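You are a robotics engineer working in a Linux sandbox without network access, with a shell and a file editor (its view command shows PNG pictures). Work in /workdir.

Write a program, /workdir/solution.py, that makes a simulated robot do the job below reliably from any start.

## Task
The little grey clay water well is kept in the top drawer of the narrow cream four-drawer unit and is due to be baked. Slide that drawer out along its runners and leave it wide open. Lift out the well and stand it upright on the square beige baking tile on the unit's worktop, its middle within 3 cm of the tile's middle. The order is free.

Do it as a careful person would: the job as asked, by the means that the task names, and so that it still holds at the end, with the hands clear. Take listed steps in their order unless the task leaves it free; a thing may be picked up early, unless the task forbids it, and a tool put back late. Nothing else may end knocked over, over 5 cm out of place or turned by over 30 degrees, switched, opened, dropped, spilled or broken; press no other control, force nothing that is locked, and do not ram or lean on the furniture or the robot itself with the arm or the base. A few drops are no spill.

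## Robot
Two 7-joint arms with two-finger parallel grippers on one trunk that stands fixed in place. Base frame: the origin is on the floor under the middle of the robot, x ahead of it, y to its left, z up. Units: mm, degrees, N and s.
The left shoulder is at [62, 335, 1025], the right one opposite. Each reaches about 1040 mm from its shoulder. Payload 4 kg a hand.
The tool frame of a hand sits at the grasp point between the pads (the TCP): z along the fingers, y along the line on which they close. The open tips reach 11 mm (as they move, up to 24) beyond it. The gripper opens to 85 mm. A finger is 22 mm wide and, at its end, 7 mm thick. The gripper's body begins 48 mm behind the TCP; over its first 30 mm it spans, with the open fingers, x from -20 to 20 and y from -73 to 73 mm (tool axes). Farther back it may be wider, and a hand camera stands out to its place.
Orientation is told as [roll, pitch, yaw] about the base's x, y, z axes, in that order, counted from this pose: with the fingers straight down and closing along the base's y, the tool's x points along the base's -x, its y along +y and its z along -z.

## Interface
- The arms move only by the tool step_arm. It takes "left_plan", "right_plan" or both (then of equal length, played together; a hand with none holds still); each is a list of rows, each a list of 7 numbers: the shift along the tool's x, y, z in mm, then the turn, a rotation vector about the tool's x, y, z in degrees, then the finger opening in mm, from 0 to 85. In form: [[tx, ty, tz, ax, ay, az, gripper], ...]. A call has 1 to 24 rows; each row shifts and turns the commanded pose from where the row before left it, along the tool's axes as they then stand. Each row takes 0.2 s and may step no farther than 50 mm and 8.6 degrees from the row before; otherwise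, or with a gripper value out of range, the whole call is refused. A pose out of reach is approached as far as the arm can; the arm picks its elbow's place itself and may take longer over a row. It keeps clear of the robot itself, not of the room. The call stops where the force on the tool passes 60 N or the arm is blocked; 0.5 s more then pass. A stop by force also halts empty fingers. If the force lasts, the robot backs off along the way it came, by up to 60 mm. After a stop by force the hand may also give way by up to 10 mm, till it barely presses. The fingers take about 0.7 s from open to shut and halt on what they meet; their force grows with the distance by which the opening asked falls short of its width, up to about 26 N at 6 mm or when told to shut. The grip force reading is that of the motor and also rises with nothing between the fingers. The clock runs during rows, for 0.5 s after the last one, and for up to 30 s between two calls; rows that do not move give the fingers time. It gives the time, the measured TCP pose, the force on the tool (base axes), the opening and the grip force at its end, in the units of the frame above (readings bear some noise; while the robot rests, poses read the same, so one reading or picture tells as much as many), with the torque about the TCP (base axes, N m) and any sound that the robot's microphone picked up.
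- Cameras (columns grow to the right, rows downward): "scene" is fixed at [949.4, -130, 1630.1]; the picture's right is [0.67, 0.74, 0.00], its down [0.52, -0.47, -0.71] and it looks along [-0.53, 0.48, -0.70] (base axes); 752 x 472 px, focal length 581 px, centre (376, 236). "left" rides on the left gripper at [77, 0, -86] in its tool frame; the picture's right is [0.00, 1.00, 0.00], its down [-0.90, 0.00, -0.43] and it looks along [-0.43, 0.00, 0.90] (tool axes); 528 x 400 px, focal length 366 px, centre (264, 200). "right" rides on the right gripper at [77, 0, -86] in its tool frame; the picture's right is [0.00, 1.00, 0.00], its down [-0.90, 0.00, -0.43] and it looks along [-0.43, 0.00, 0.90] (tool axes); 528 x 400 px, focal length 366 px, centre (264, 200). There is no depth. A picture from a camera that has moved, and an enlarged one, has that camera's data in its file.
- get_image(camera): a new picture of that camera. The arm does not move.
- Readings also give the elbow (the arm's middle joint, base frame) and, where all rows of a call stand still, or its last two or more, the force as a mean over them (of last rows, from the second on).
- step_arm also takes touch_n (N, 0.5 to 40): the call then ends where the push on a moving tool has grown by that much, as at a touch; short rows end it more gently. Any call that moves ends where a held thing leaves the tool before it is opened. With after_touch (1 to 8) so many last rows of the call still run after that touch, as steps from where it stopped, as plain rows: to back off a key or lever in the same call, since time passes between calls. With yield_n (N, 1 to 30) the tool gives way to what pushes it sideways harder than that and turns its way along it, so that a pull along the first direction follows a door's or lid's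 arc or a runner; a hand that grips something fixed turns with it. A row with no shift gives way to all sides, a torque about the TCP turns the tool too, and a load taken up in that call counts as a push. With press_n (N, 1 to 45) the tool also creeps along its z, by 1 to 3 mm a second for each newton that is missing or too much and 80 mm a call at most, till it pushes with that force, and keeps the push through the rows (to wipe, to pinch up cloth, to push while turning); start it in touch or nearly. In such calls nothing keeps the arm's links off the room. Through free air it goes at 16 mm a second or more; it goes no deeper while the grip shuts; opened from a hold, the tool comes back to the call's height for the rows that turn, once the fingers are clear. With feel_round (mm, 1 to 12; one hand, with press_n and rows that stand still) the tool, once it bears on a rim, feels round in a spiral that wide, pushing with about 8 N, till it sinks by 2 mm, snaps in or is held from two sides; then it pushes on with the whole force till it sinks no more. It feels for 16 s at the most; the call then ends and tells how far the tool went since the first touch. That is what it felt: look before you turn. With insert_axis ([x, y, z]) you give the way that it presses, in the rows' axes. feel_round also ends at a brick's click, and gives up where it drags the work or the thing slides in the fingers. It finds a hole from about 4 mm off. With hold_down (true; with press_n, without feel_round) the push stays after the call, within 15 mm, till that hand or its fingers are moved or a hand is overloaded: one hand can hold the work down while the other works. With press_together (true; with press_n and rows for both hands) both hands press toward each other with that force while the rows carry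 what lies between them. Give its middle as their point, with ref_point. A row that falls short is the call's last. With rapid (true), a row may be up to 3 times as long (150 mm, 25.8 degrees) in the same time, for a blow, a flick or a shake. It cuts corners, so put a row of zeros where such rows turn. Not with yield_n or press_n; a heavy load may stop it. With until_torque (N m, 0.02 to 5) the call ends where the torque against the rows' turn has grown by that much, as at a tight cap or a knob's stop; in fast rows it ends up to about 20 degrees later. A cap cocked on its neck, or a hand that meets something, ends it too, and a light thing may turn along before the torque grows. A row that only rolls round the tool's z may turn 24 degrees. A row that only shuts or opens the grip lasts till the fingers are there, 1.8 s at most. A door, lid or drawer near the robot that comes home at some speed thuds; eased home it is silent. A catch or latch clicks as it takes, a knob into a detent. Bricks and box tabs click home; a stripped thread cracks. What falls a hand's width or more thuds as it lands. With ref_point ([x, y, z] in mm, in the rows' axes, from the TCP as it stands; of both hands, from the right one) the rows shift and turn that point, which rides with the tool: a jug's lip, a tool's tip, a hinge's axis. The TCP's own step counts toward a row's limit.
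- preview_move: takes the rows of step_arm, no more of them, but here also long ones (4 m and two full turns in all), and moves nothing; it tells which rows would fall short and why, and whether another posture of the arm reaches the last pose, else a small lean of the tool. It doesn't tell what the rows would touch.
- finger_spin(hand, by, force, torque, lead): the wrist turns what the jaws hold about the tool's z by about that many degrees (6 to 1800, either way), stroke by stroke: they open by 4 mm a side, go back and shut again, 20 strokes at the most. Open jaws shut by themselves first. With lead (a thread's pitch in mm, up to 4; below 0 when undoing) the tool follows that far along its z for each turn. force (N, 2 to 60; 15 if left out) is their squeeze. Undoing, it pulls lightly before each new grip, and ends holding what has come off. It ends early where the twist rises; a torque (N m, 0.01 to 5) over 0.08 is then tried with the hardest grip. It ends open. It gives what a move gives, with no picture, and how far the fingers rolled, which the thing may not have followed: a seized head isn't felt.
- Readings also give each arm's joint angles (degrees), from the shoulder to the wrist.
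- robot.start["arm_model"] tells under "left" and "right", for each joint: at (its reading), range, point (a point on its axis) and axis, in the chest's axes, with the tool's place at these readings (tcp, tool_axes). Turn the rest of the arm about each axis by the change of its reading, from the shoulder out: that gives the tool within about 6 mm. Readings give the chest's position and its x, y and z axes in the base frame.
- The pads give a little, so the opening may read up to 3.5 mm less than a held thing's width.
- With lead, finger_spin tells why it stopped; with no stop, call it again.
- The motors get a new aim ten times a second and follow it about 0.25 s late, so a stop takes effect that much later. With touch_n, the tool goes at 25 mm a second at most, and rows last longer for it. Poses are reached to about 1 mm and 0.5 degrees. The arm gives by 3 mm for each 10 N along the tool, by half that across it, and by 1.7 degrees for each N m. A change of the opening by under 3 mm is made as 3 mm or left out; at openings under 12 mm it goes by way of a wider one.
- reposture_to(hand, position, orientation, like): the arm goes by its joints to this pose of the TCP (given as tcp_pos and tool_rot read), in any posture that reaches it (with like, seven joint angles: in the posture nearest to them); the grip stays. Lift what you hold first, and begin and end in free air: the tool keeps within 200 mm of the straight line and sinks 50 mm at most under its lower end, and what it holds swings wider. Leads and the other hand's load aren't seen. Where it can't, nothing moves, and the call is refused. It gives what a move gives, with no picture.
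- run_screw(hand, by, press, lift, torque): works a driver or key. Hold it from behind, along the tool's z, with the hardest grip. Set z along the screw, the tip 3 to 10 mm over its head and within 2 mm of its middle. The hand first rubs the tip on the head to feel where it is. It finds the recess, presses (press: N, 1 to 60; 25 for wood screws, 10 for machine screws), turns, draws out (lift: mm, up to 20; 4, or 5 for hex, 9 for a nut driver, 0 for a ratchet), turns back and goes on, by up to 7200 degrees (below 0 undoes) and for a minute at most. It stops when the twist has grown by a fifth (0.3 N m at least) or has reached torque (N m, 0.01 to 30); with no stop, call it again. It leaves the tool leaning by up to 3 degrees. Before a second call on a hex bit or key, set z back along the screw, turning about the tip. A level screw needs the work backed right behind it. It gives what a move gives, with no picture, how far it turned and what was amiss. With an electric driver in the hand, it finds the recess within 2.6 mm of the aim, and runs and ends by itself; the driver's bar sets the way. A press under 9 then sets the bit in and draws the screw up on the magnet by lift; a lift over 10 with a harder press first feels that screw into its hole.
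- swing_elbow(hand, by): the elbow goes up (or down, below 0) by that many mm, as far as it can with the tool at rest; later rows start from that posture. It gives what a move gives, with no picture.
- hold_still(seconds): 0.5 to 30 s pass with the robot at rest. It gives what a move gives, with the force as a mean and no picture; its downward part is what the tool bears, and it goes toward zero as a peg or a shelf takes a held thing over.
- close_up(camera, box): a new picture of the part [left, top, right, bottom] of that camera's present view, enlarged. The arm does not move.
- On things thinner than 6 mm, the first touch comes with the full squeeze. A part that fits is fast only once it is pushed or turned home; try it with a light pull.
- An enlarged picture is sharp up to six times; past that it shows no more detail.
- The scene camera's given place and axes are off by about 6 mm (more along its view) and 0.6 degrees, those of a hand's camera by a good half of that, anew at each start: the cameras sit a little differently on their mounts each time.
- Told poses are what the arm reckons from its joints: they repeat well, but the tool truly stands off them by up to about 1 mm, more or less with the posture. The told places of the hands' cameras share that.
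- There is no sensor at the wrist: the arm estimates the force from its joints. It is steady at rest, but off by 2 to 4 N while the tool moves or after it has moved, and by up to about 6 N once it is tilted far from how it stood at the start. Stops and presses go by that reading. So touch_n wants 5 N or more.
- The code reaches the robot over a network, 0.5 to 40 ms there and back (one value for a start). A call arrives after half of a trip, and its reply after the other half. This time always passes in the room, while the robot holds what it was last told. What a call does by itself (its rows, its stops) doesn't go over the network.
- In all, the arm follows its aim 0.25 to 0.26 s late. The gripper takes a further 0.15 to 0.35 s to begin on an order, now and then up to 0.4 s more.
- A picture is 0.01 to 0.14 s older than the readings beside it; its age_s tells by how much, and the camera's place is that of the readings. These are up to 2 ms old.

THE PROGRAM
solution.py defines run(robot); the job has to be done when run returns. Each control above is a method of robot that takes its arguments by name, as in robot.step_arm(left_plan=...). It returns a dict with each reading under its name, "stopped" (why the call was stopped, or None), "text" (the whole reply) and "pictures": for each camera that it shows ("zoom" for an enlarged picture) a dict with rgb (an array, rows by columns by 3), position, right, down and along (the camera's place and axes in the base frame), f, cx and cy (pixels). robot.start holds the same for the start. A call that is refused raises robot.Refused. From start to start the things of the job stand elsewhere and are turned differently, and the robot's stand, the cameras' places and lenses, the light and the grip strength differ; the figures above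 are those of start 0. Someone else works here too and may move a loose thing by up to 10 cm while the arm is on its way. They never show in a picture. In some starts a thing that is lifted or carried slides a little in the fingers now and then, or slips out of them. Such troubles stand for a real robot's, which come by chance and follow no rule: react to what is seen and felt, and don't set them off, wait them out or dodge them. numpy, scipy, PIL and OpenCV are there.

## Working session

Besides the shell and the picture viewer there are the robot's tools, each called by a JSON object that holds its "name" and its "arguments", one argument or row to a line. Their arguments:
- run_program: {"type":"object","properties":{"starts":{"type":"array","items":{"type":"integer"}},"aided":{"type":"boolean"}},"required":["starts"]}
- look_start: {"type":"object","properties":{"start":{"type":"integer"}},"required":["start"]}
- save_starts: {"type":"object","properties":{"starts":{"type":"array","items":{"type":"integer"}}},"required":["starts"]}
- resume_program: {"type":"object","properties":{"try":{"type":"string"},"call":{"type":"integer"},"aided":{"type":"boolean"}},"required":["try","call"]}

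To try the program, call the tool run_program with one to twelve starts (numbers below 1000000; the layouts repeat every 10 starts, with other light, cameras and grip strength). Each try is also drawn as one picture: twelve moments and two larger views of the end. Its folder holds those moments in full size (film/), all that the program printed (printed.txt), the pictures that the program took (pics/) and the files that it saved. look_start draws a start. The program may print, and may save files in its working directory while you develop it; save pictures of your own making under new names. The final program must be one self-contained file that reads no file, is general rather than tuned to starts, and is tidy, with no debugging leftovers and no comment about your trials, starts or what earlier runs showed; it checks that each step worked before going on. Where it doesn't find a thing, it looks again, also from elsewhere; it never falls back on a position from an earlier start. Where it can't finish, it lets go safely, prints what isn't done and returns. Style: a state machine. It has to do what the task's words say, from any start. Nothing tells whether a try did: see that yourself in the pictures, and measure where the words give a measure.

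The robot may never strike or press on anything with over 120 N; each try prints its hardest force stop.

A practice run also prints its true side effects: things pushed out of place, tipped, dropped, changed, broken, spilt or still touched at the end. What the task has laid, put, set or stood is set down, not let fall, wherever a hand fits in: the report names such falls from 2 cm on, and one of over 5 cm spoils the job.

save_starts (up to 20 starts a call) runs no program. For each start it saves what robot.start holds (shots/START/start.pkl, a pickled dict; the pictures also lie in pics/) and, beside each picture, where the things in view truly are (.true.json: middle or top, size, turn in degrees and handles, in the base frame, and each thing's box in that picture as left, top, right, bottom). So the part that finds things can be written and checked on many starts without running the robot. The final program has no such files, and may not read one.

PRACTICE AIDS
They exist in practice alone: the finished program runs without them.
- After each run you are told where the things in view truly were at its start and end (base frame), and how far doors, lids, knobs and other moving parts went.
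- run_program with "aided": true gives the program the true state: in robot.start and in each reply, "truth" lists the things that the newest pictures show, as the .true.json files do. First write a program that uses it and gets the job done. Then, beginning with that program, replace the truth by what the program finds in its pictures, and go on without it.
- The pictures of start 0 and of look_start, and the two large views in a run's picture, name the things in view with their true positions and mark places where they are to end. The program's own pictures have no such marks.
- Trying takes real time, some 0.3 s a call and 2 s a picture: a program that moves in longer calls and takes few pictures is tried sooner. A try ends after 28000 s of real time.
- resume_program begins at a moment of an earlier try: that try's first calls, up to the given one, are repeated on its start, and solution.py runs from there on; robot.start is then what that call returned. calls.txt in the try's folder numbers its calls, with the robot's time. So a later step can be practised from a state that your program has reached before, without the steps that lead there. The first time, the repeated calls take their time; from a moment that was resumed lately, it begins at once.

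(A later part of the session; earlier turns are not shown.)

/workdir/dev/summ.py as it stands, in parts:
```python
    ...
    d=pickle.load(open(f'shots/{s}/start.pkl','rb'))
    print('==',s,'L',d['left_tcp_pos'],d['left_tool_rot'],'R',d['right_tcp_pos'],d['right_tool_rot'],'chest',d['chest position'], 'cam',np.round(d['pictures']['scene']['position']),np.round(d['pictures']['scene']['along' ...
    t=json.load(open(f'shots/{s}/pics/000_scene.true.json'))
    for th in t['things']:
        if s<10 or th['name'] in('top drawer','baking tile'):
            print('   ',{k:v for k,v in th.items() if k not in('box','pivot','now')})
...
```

View /workdir/dev/m_scene0.png

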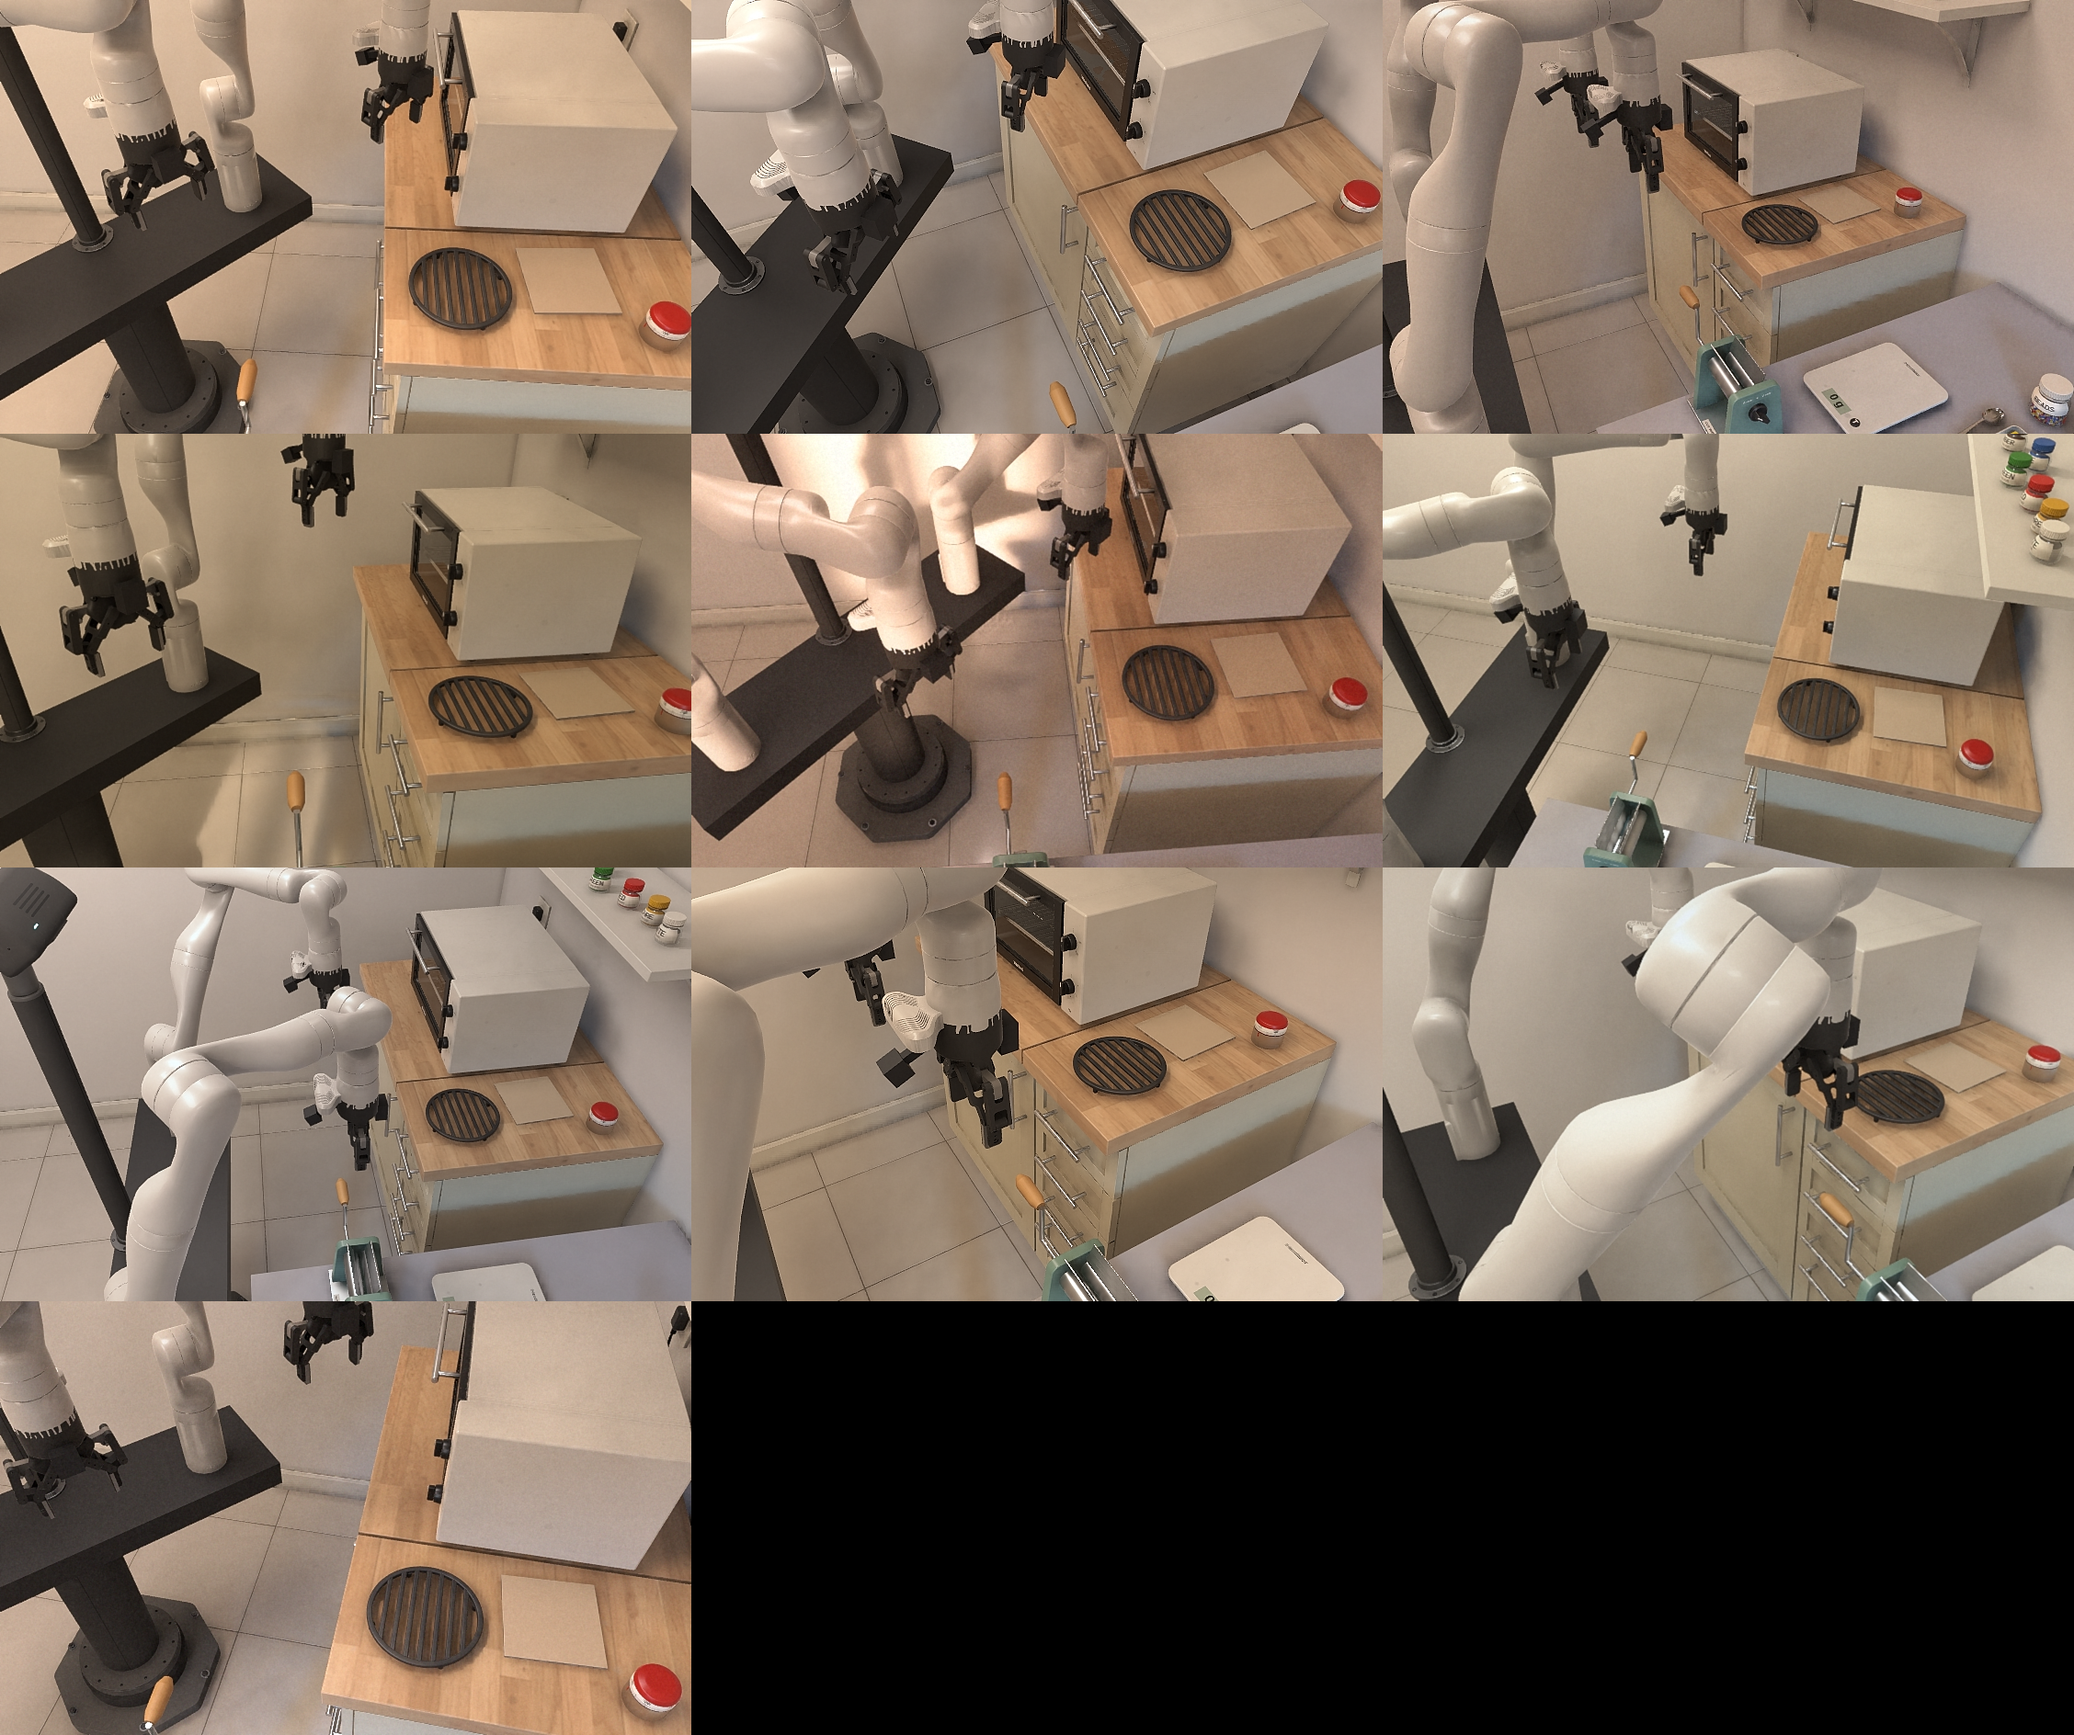

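View /workdir/dev/m_left0.png

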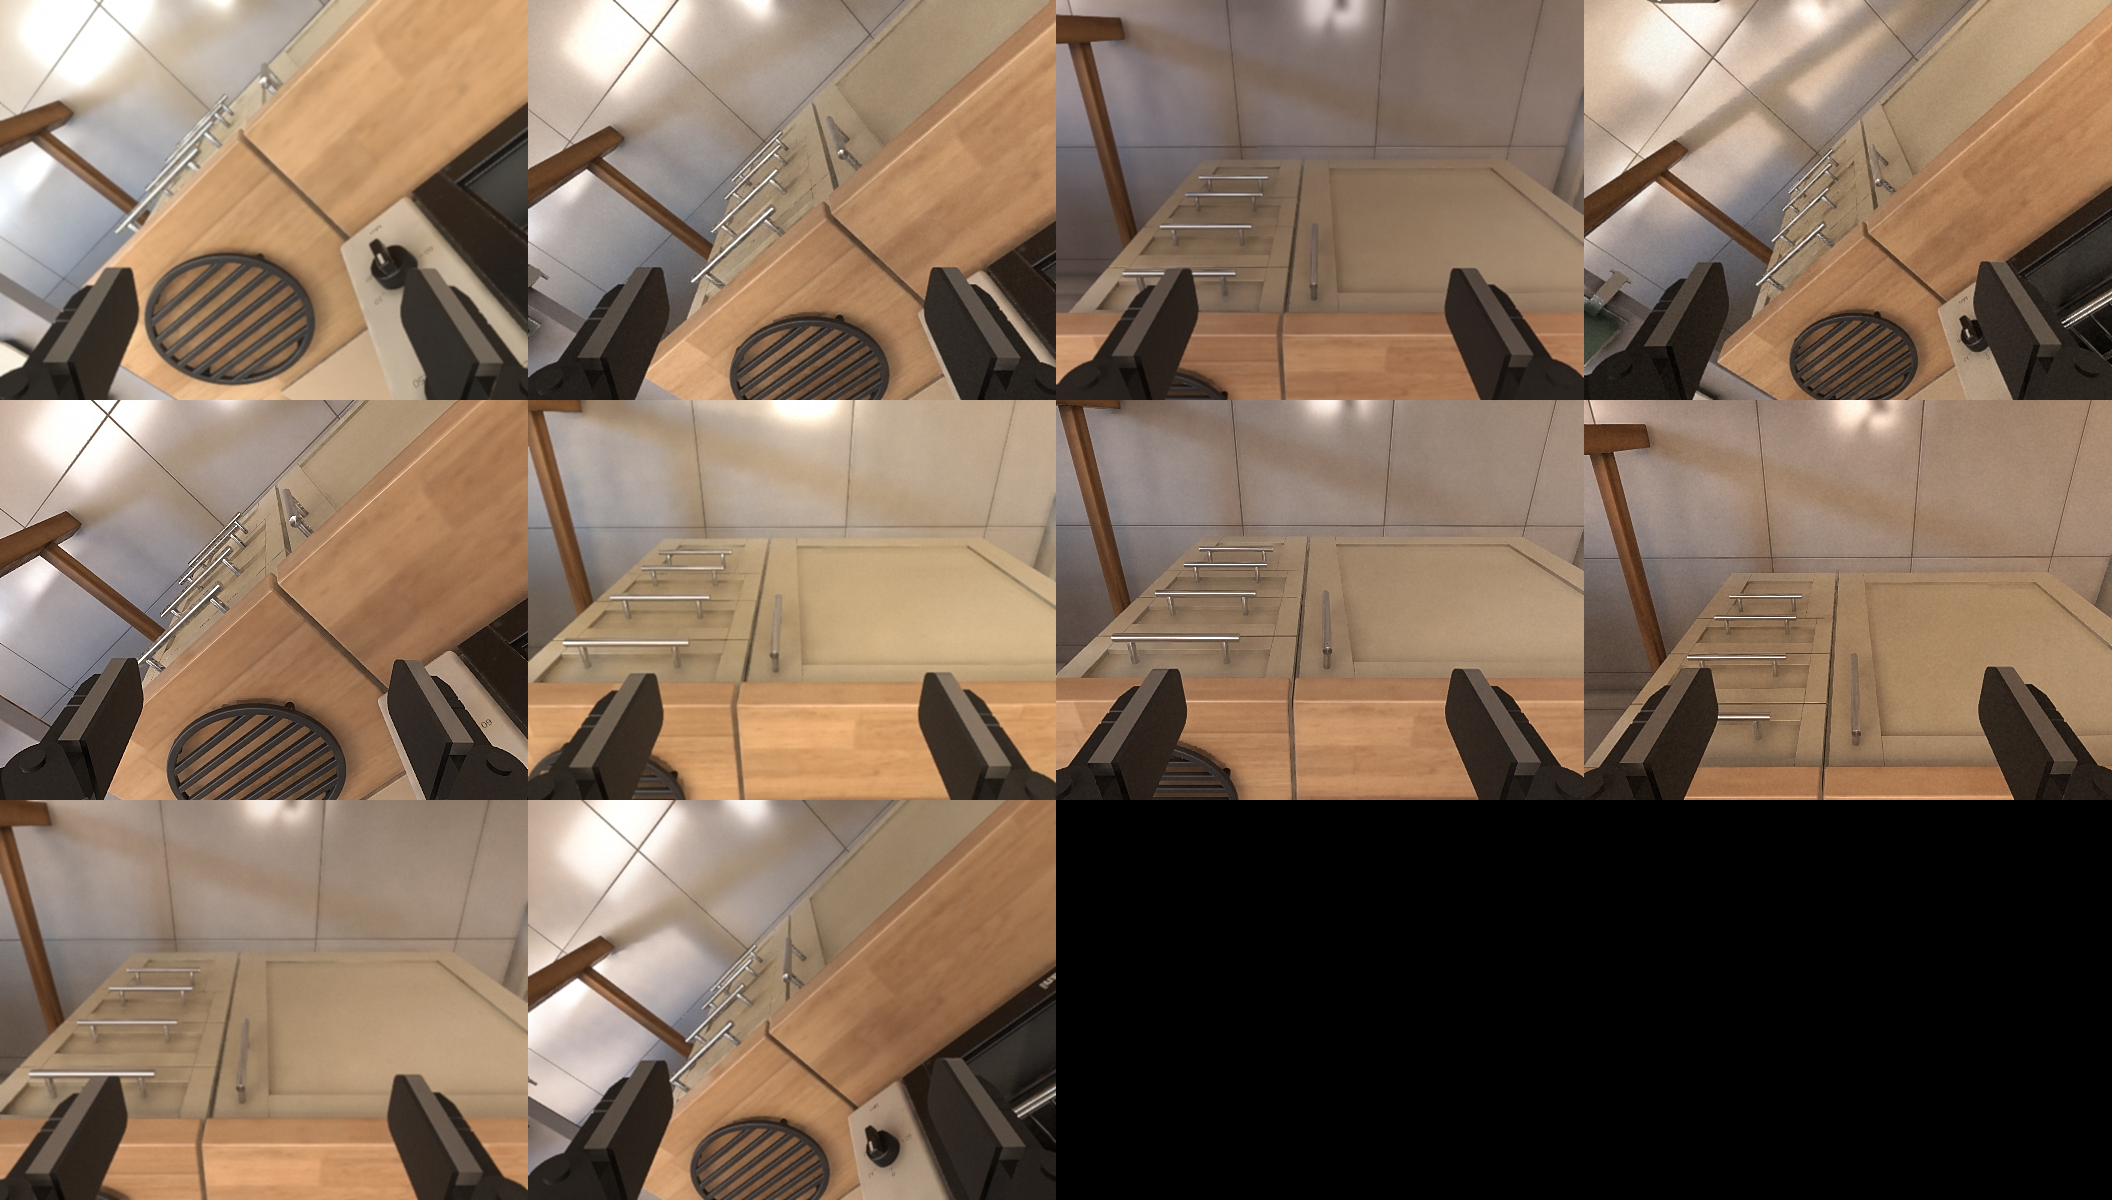

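View /workdir/dev/m_right0.png

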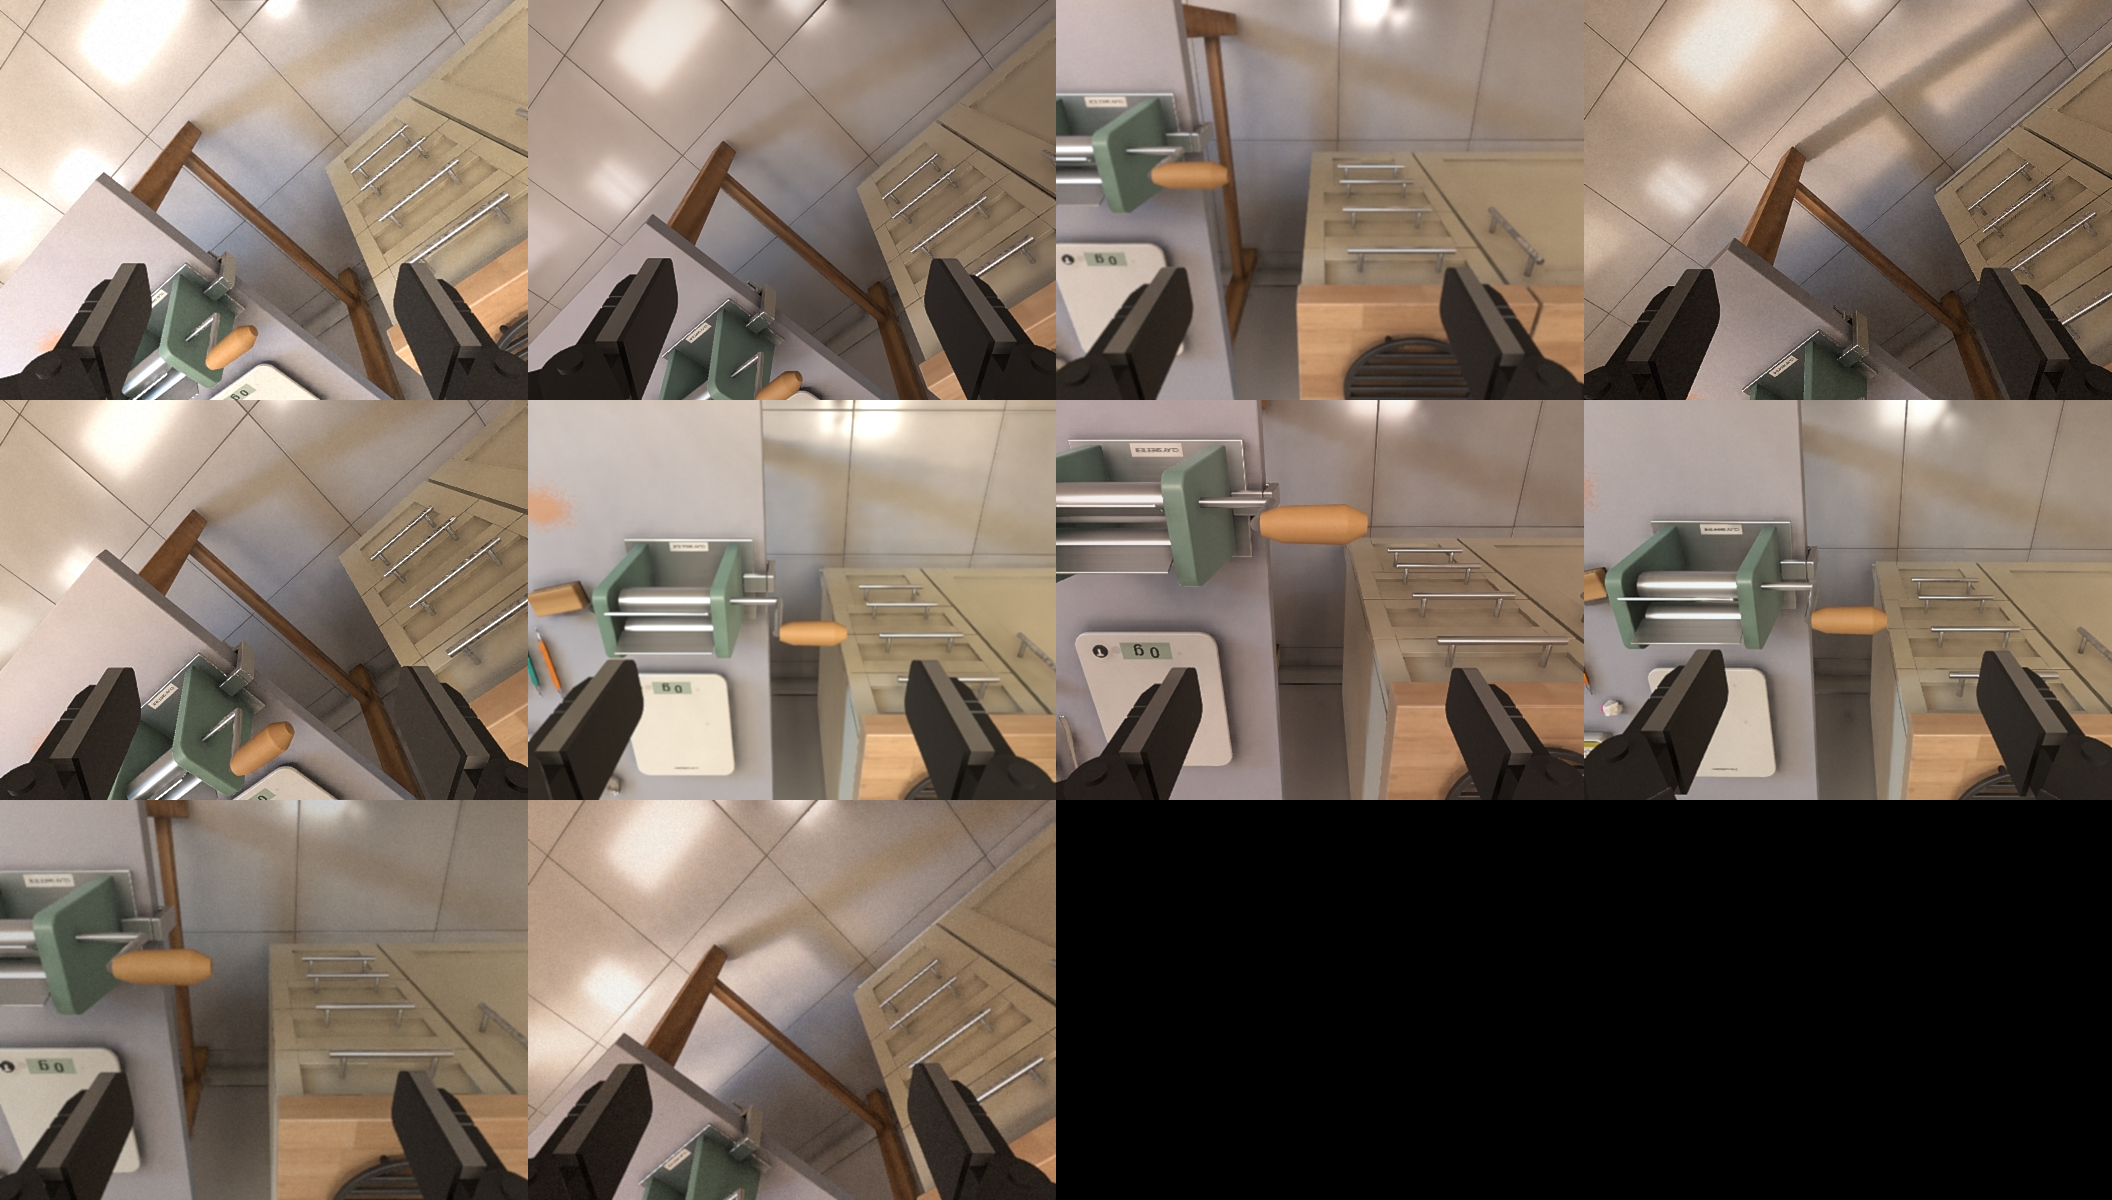

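```bash
cd /workdir; cat > dev/common.py <<'E'
import json,pickle,numpy as np,cv2
from PIL import Image
def load(s):
    d=pickle.load(open(f'/workdir/shots/{s}/start.pkl','rb'))
    t=json.load(open(f'/workdir/shots/{s}/pics/000_scene.true.json'))['things']
    dr=[x for x in t if x['name']=='top drawer'][0]
    u=-np.array(dr['axis']);u/=np.linalg.norm(u)
    v=np.cross([0,0,1],u)
    h=np.array(dr['handles'][0]);h[2]=0
    return d,h,u,v
def proj(c,P):
    d=np.asarray(P,float)-np.array(c['position'])
    z=d@np.array(c['along'])
    return np.stack([c['cx']+c['f']*(d@np.array(c['right']))/z,c['cy']+c['f']*(d@np.array(c['down']))/z],-1)
def rect(c,o,a,b,ra,rb,s=1.0):
    A,B=np.meshgrid(np.arange(ra[0],ra[1],s),np.arange(rb[0],rb[1],s))
    P=o+A[...,None]*a+B[...,None]*b
    q=proj(c,P).astype(np.float32)-0.5
    return cv2.remap(np.ascontiguousarray(c['rgb']),q[...,0],q[...,1],cv2.INTER_LINEAR)
def grid(im,ra,rb,s,step=50):
    im=im.copy()
    for x in range(int(np.ceil(ra[0]/step))*step,ra[1],step):
        X=int((x-ra[0])/s);cv2.line(im,(X,0),(X,8),(0,255,0),1);cv2.putText(im,str(x),(X-10,20),0,0.35,(0,255,0))
        for y in range(int(np.ceil(rb[0]/step))*step,rb[1],step):
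            cv2.circle(im,(X,int((y-rb[0])/s)),1,(0,255,0),-1)
    for y in range(int(np.ceil(rb[0]/step))*step,rb[1],step):
        Y=int((y-rb[0])/s);cv2.line(im,(0,Y),(8,Y),(0,255,0),1);cv2.putText(im,str(y),(10,Y+4),0,0.35,(0,255,0))
    return im
def mont(ims,n,path):
    h=max(i.shape[0] for i in ims);w=max(i.shape[1] for i in ims)
    M=np.zeros((h*((len(ims)+n-1)//n),w*n,3),np.uint8)
    for i,im in enumerate(ims):
        if im.ndim==2: im=np.dstack([im]*3)
        M[(i//n)*h:(i//n)*h+im.shape[0],(i%n)*w:(i%n)*w+im.shape[1]]=im
    Image.fromarray(M).save(path)
E
cat > dev/r1.py <<'E'
from common import *
ims=[]
for s,cam in [(5,'scene'),(4,'scene'),(0,'left'),(2,'right')]:
    d,h,u,v=load(s)
    ra,rb=(-100,750),(-300,300)
    ims.append(grid(rect(d['pictures'][cam],h+[0,0,870],u,-v,ra,rb),ra,rb,1))
mont(ims,2,'r1.png')
print({k:(v if k!='rgb' else (v.shape,v.dtype)) for k,v in d['pictures']['scene'].items()})
E
cd dev; python3 r1.py
```

```text
{'position': array([  153.7, -1045.3,  1589.3]), 'right': array([ 0.894 , -0.4481,  0.    ]), 'down': array([-0.2189, -0.4367, -0.8726]), 'along': array([ 0.391 ,  0.78  , -0.4885]), 'f': 648.4, 'cx': 376.0, 'cy': 236.0, 'age_s': 0.097, 'rgb': ((472, 752, 3), dtype('uint8'))}
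```

View /workdir/dev/r1.png

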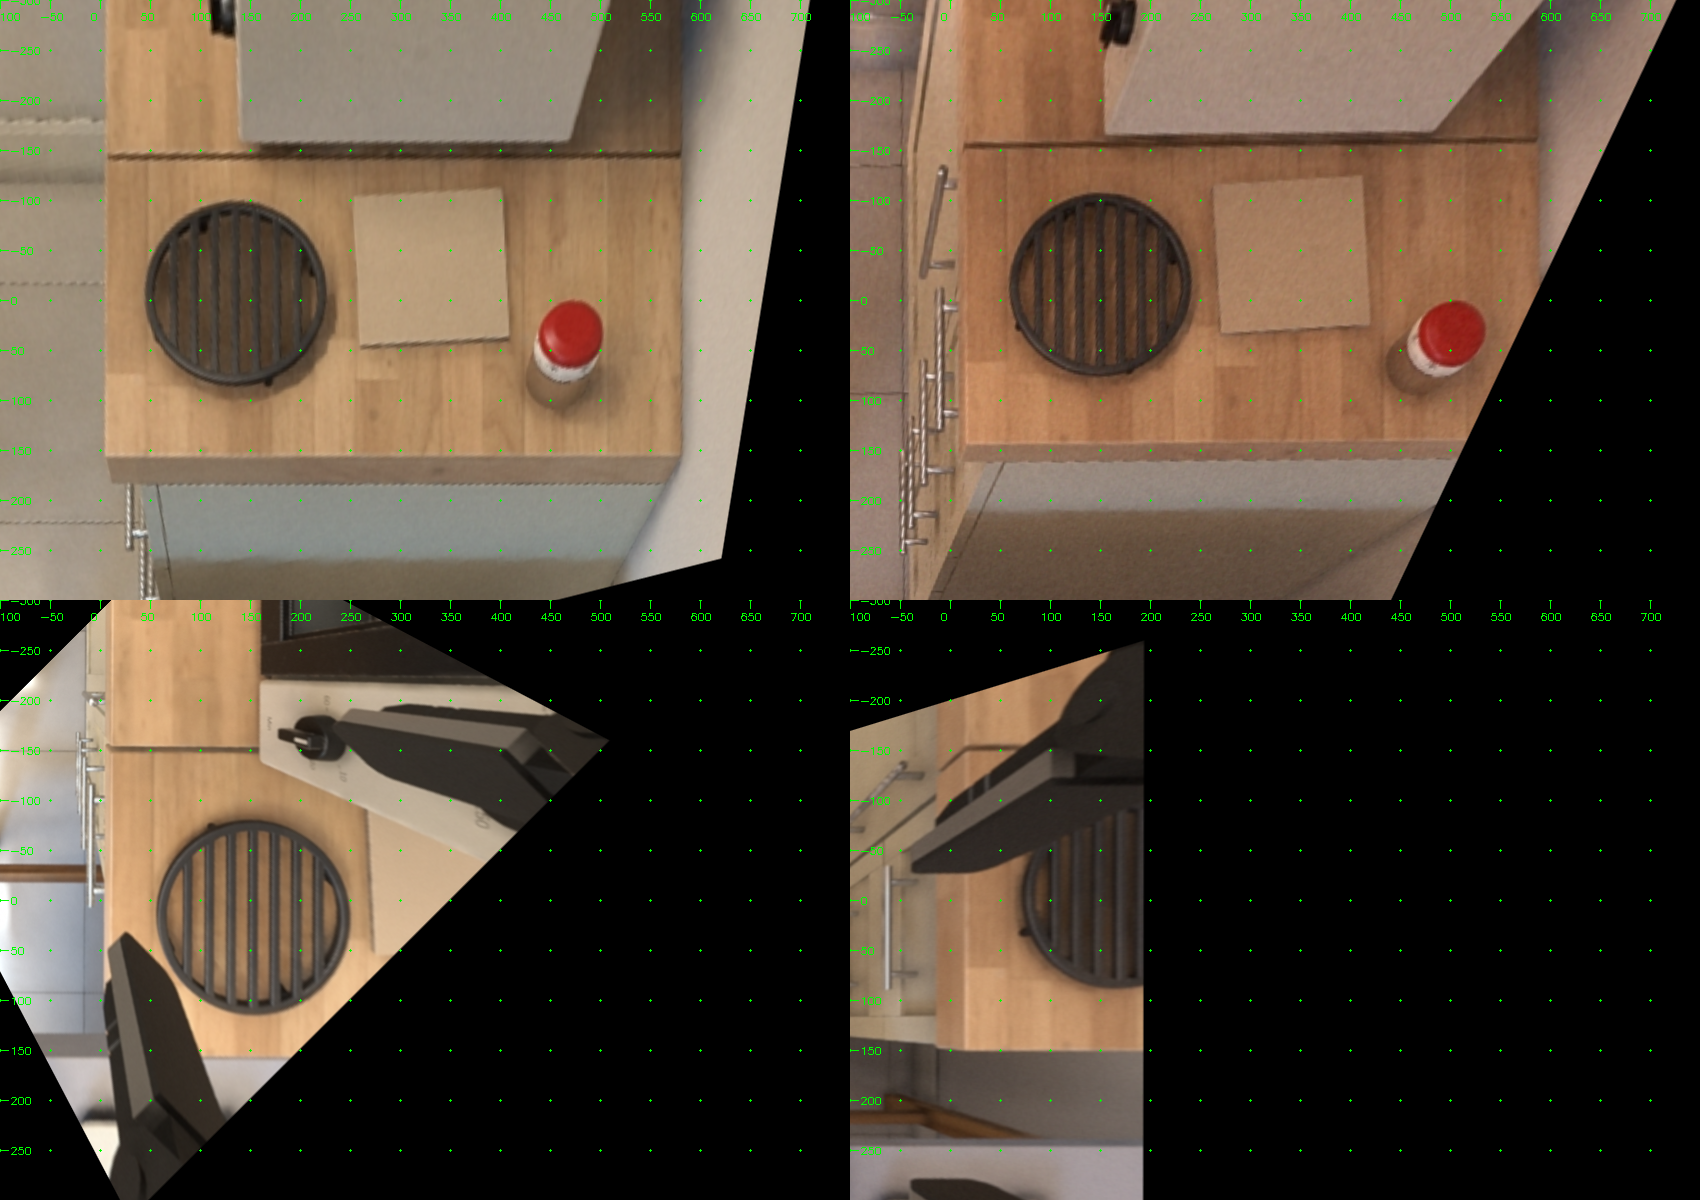

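```bash
cd /workdir/dev; cat > r2.py <<'E'
from common import *
ims=[]
for s,cam in [(5,'scene'),(4,'scene'),(0,'scene'),(9,'scene')]:
    d,h,u,v=load(s)
    ra,rb=(-200,400),(-500,500)
    ims.append(grid(rect(d['pictures'][cam],np.array([0,0,740.]),np.array([1,0,0.]),np.array([0,-1,0.]),ra,rb,1.5),ra,rb,1.5))
mont(ims,4,'r1.png')
E
python3 r2.py
```

```text
(no output)
```

View /workdir/dev/r1.png

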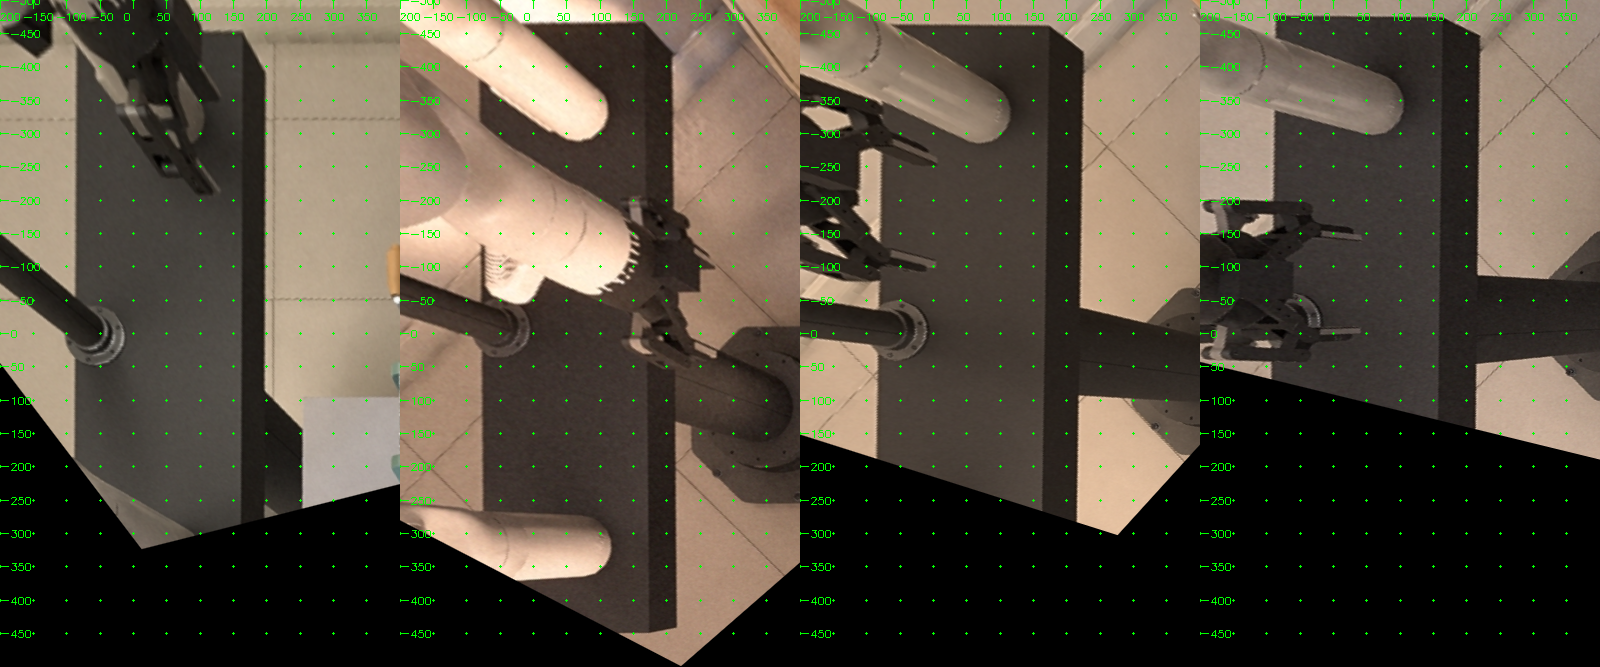

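```bash
cd /workdir/dev; cat > lib0.py <<'E'
import numpy as np, cv2, pickle, time
from scipy.spatial.transform import Rotation as Rot
UP=np.array([0,0,1.]); R0=np.diag([-1.,1,-1])
def unit(a): a=np.asarray(a,float); return a/np.linalg.norm(a)
def rot_of(rpy): return Rot.from_euler('xyz',rpy,degrees=True).as_matrix()@R0
def rpy_of(R): return Rot.from_matrix(R@R0).as_euler('xyz',degrees=True)
def frame(z,x):
    z=unit(z); x=unit(x-z*(np.dot(x,z))); return np.column_stack([x,np.cross(z,x),z])
class Bot:
    def __init__(s,robot):
        s.r=robot; s.last=robot.start; s.grip={'left':85,'right':85}; s.n=0
    def pose(s,h): return np.array(s.last[h+'_tcp_pos'],float),rot_of(s.last[h+'_tool_rot'])
    def note(s,rep,h,tag=''):
        s.last=rep
        print(tag,h,'t',rep['t'],rep[h+'_tcp_pos'],rep[h+'_tool_rot'],'F',rep[h+'_force'],'T',rep[h+'_torque'],'w',rep[h+'_width'],rep[h+'_grasp_force'],'q',rep[h+'_joint angles'],'stop',rep['stopped'],list(rep.get('pictures',{})))
        extra=[l for l in rep['text'].split('\n') if not l.startswith(('left_','right_','chest','t:'))]
        if extra: print('    ',extra)
        return rep
    def rows(s,h,way,g,step,turn):
        p,R=s.pose(h); out=[]
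        for p1,R1 in way:
            rv=Rot.from_matrix(R.T@R1).as_rotvec(degrees=True)
            n=max(1,int(np.ceil(max(np.linalg.norm(p1-p)/step,np.linalg.norm(rv)/turn))))
            d=(p1-p)/n
            for i in range(n):
                out.append([*(R.T@d),*(rv/n),g]); R=R@Rot.from_rotvec(rv/n,degrees=True).as_matrix()
            p=p1
        return [[float(x) for x in r] for r in out]
    def move(s,h,way,g=None,step=40,turn=8,tag='',**kw):
        if g is not None: s.grip[h]=g
        rows=s.rows(h,way,s.grip[h],step,turn)
        for i in range(0,len(rows),24):
            rep=s.note(s.r.step_arm(**{h+'_plan':rows[i:i+24]},**kw),h,tag)
            if rep['stopped']: break
        return rep
    def jaw(s,h,g):
        s.grip[h]=g
        return s.note(s.r.step_arm(**{h+'_plan':[[0,0,0,0,0,0,g]]}),h,'jaw')
    def repost(s,h,p,R,like=None):
        kw={} if like is None else {'like':[float(x) for x in like]}
        return s.note(s.r.reposture_to(hand=h,position=[float(x) for x in p],orientation=[float(x) for x in rpy_of(R)],**kw),h,'repost')
    def pic(s,cam,name):
        rep=s.r.get_image(camera=cam); c=rep['pictures'][cam]
        pickle.dump((c,rep.get('truth')),open(f'{name}.pkl','wb'))
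        return c,rep.get('truth')
E
cat > ex1.py <<'E'
def run(robot):
    b=Bot(robot)
    tr=robot.start['truth']; print(type(tr))
    tr=tr['things'] if isinstance(tr,dict) else tr
    dr=[x for x in tr if x['name']=='top drawer'][0]
    u=-unit(dr['axis']); v=np.cross(UP,u); H=np.array(dr['handles'][0])
    h='right'
    def Rt(th): th=np.radians(th); return frame(u*np.sin(th)-UP*np.cos(th),-v)
    p,R=b.pose(h)
    b.move('left',[(np.array([350,520,1150.]),R0)])
    R1=Rt(55)
    b.move(h,[(H-u*160+UP*300,frame(-UP,-v))],g=85)
    b.move(h,[(H-R1[:,2]*180,R1)])
    b.pic(h,'h1'); b.pic('scene','s1')
    b.move(h,[(H-R1[:,2]*70,R1)])
    b.pic(h,'h2')
    b.jaw(h,36)
    b.move(h,[(H-R1[:,2]*8,R1)],step=10,touch_n=10)
    b.jaw(h,0)
    b.pic(h,'h3'); b.pic('scene','s2')
    for d,th in [(15,55),(60,55),(120,50),(200,42),(280,35),(360,30),(420,30),(450,30)]:
        R1=Rt(th)
        rep=b.move(h,[(H-u*d-R1[:,2]*8,R1)],step=10,tag=f'pull {d}')
        print([x for x in rep['truth'] if x['name']=='top drawer'] if 'truth' in rep else None)
        if rep['stopped']: break
    b.pic('scene','s3')
    b.jaw(h,36)
    p,R=b.pose(h)
    b.move(h,[(p-R[:,2]*60,R),(p-R[:,2]*60+UP*200+u*60,R)])
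    b.move(h,[(np.array([350,-250,1150.]),frame(-UP,-v))],g=85)
    c,t=b.pic('scene','s4'); print(t)
    h='left'
    for i,(a,z) in enumerate([(-200,1100),(-100,1000),(-250,950)]):
        b.move(h,[(H*[1,1,0]+u*a+UP*z,frame(-UP,-u))])
        c,t=b.pic(h,f'l{i}'); print(t)
E
cat lib0.py ex1.py > ../solution.py
```

```text
(no output)
```

{"name": "run_program", "arguments": {
  "starts": [5],
  "aided": true
}}

```text
start 5: the program ran to its end; ended at 44 s after 31 calls; force stops 0; side effects: none; picture: runs/002_start5/film.png
truly, at the start (base frame, mm): top drawer middle [895.0, 185.0, 748.0], slid to 0.0 (shut 0.0, open 445.0); baking tile top [995.0, 220.0, 876.0], turned -90.0 degrees; sheeter crank middle [472.0, -159.0, 881.0], turned to 0.0 degrees (shut 0.0, open 360.0); clay oven temperature dial middle [793.0, 368.0, 1062.0], turned to 0.0 degrees (shut 0.0, open 270.0); clay oven timer dial middle [793.0, 368.0, 964.0], turned to 0.0 degrees (shut 0.0, open 270.0); rear roller middle [507.0, -200.0, 865.0], turned to 0.0 degrees (shut 0.0, open 360.0); thickness dial middle [490.0, -276.0, 857.0], turned to 0.0 degrees (shut 0.0, open 90.0); clay oven door middle [807.0, 589.0, 1013.0], turned to -0.0 degrees (shut 0.0, open 88.0); trivet middle [800.0, 185.0, 879.0], turned -90.0 degrees
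truly, at the end (base frame, mm): top drawer middle [450.0, 185.0, 748.0], slid to 445.0 (shut 0.0, open 445.0); clay water well middle [379.0, 150.0, 753.0], turned -85.0 degrees; baking tile top [995.0, 220.0, 876.0], turned -90.0 degrees; pencil middle [443.0, 260.0, 732.0], turned -2.0 degrees; ruler middle [504.0, 205.0, 730.0], turned 0.0 degrees; sheeter crank middle [472.0, -159.0, 881.0], turned to 0.0 degrees (shut 0.0, open 360.0); rear roller middle [507.0, -200.0, 865.0], turned to 0.0 degrees (shut 0.0, open 360.0); thickness dial middle [490.0, -276.0, 857.0], turned to 0.0 degrees (shut 0.0, open 90.0); trivet middle [800.0, 185.0, 879.0], turned -90.0 degrees; clay oven timer dial middle [793.0, 368.0, 964.0], turned to 0.0 degrees (shut 0.0, open 270.0); clay oven temperature dial middle [793.0, 368.0, 1062.0], turned to 0.0 degrees (shut 0.0, open 270.0)
truly, parts that move: top drawer slides from 0 (shut) to 445 (open) mm: 0 at the start, 0 to 445 on the way, 445 at the end; sheeter crank turns from 0 (shut) to 360 (open) degrees: 0 at the start, 0 to 0 on the way, 0 at the end; clay oven temperature dial turns from 0 (shut) to 270 (open) degrees: 0 at the start, 0 to 0 on the way, 0 at the end; clay oven timer dial turns from 0 (shut) to 270 (open) degrees: 0 at the start, 0 to 0 on the way, 0 at the end; rear roller turns from 0 (shut) to 360 (open) degrees: 0 at the start, 0 to 0 on the way, 0 at the end; thickness dial turns from 0 (shut) to 90 (open) degrees: 0 at the start, 0 to 0 on the way, 0 at the end; clay oven door turns from 0 (shut) to 88 (open) degrees: -0 at the start, -0 to -0 on the way, -0 at the end; second drawer slides from 0 (shut) to 445 (open) mm: 0 at the start, 0 to 0 on the way, 0 at the end
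 'pivot': [803.0, 368.0, 964.0], 'now': 0.0, 'shut_open': [0.0, 270.0]}, {'name': 'clay oven temperature dial', 'centre': [793.0, 368.0, 1062.0], 'handles': [[794.0, 368.0, 1062.0]], 'moves': 'turns', 'axis': [1.0, 0.0, 0.0], 'pivot': [803.0, 368.0, 1062.0], 'now': 0.0, 'shut_open': [0.0, 270.0]}, {'name': 'pencil', 'centre': [443.0, 260.0, 732.0], 'size': [172.0, 8.0, 8.0], 'yaw': -2.0, 'tilt': 0, 'foot_top_z': [728.0, 736.0]}, {'name': 'rear roller', 'centre': [507.0, -200.0, 865.0], 'moves': 'turns', 'axis': [0.0, -1.0, 0.0], 'pivot': [507.0, -200.0, 865.0], 'now': 0.0, 'shut_open': [0.0, 360.0]}]
 left t 44.2 [409.3, 184.7, 951.0] [0.0, 0.1, -0.2] F [0.6, -1.5, -1.6] T [0.29, 0.21, -0.07] w 85.3 0.0 q [75.7, 32.6, 80.1, 108.6, -34.6, 69.2, -163.4] stop None []
     ["left joints allow a turn about the tool's z of: [360.0, -40.0]"]
[{'name': 'top drawer', 'centre': [450.0, 185.0, 748.0], 'handles': [[215.0, 185.0, 761.0]], 'moves': 'slides', 'axis': [-1.0, 0.0, 0.0], 'now': 445.0, 'shut_open': [0.0, 445.0]}, {'name': 'clay water well', 'centre': [379.0, 150.0, 753.0], 'size': [46.0, 42.0, 50.0], 'yaw': -85.0, 'tilt': 0, 'foot_top_z': [728.0, 778.0]}, {'name': 'baking tile', 'top': [995.0, 220.0, 876.0], 'size': [136.0, 136.0], 'yaw': -90.0}, {'name': 'pencil', 'centre': [443.0, 260.0, 732.0], 'size': [172.0, 8.0, 8.0], 'yaw': -2.0, 'tilt': 0, 'foot_top_z': [728.0, 736.0]}, {'name': 'ruler', 'centre': [504.0, 205.0, 730.0], 'size': [312.0, 34.0, 3.0], 'yaw': 0.0, 'tilt': 0, 'foot_top_z': [728.0, 731.0]}, {'name': 'sheeter crank', 'centre': [472.0, -159.0, 881.0], 'handles': [[472.0, -40.0, 935.0]], 'moves': 'turns', 'axis': [0.0, 1.0, 0.0], 'pivot': [472.0, -200.0, 865.0], 'now': 0.0, 'shut_open': [0.0, 360.0]}, {'name': 'rear roller', 'centre': [507.0, -200.0, 865.0],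 'moves': 'turns', 'axis': [0.0, -1.0, 0.0], 'pivot': [507.0, -200.0, 865.0], 'now': 0.0, 'shut_open': [0.0, 360.0]}, {'name': 'trivet', 'centre': [800.0, 185.0, 879.0], 'size': [180.0, 180.0, 18.0], 'yaw': -90.0, 'tilt': 0, 'foot_top_z': [870.0, 888.0]}, {'name': 'clay oven timer dial', 'centre': [793.0, 368.0, 964.0], 'handles': [[794.0, 368.0, 964.0]], 'moves': 'turns', 'axis': [1.0, 0.0, 0.0], 'pivot': [803.0, 368.0, 964.0], 'now': 0.0, 'shut_open': [0.0, 270.0]}, {'name': 'clay oven temperature dial', 'centre': [793.0, 368.0, 1062.0], 'handles': [[794.0, 368.0, 1062.0]], 'moves': 'turns', 'axis': [1.0, 0.0, 0.0], 'pivot': [803.0, 368.0, 1062.0], 'now': 0.0, 'shut_open': [0.0, 270.0]}]
```

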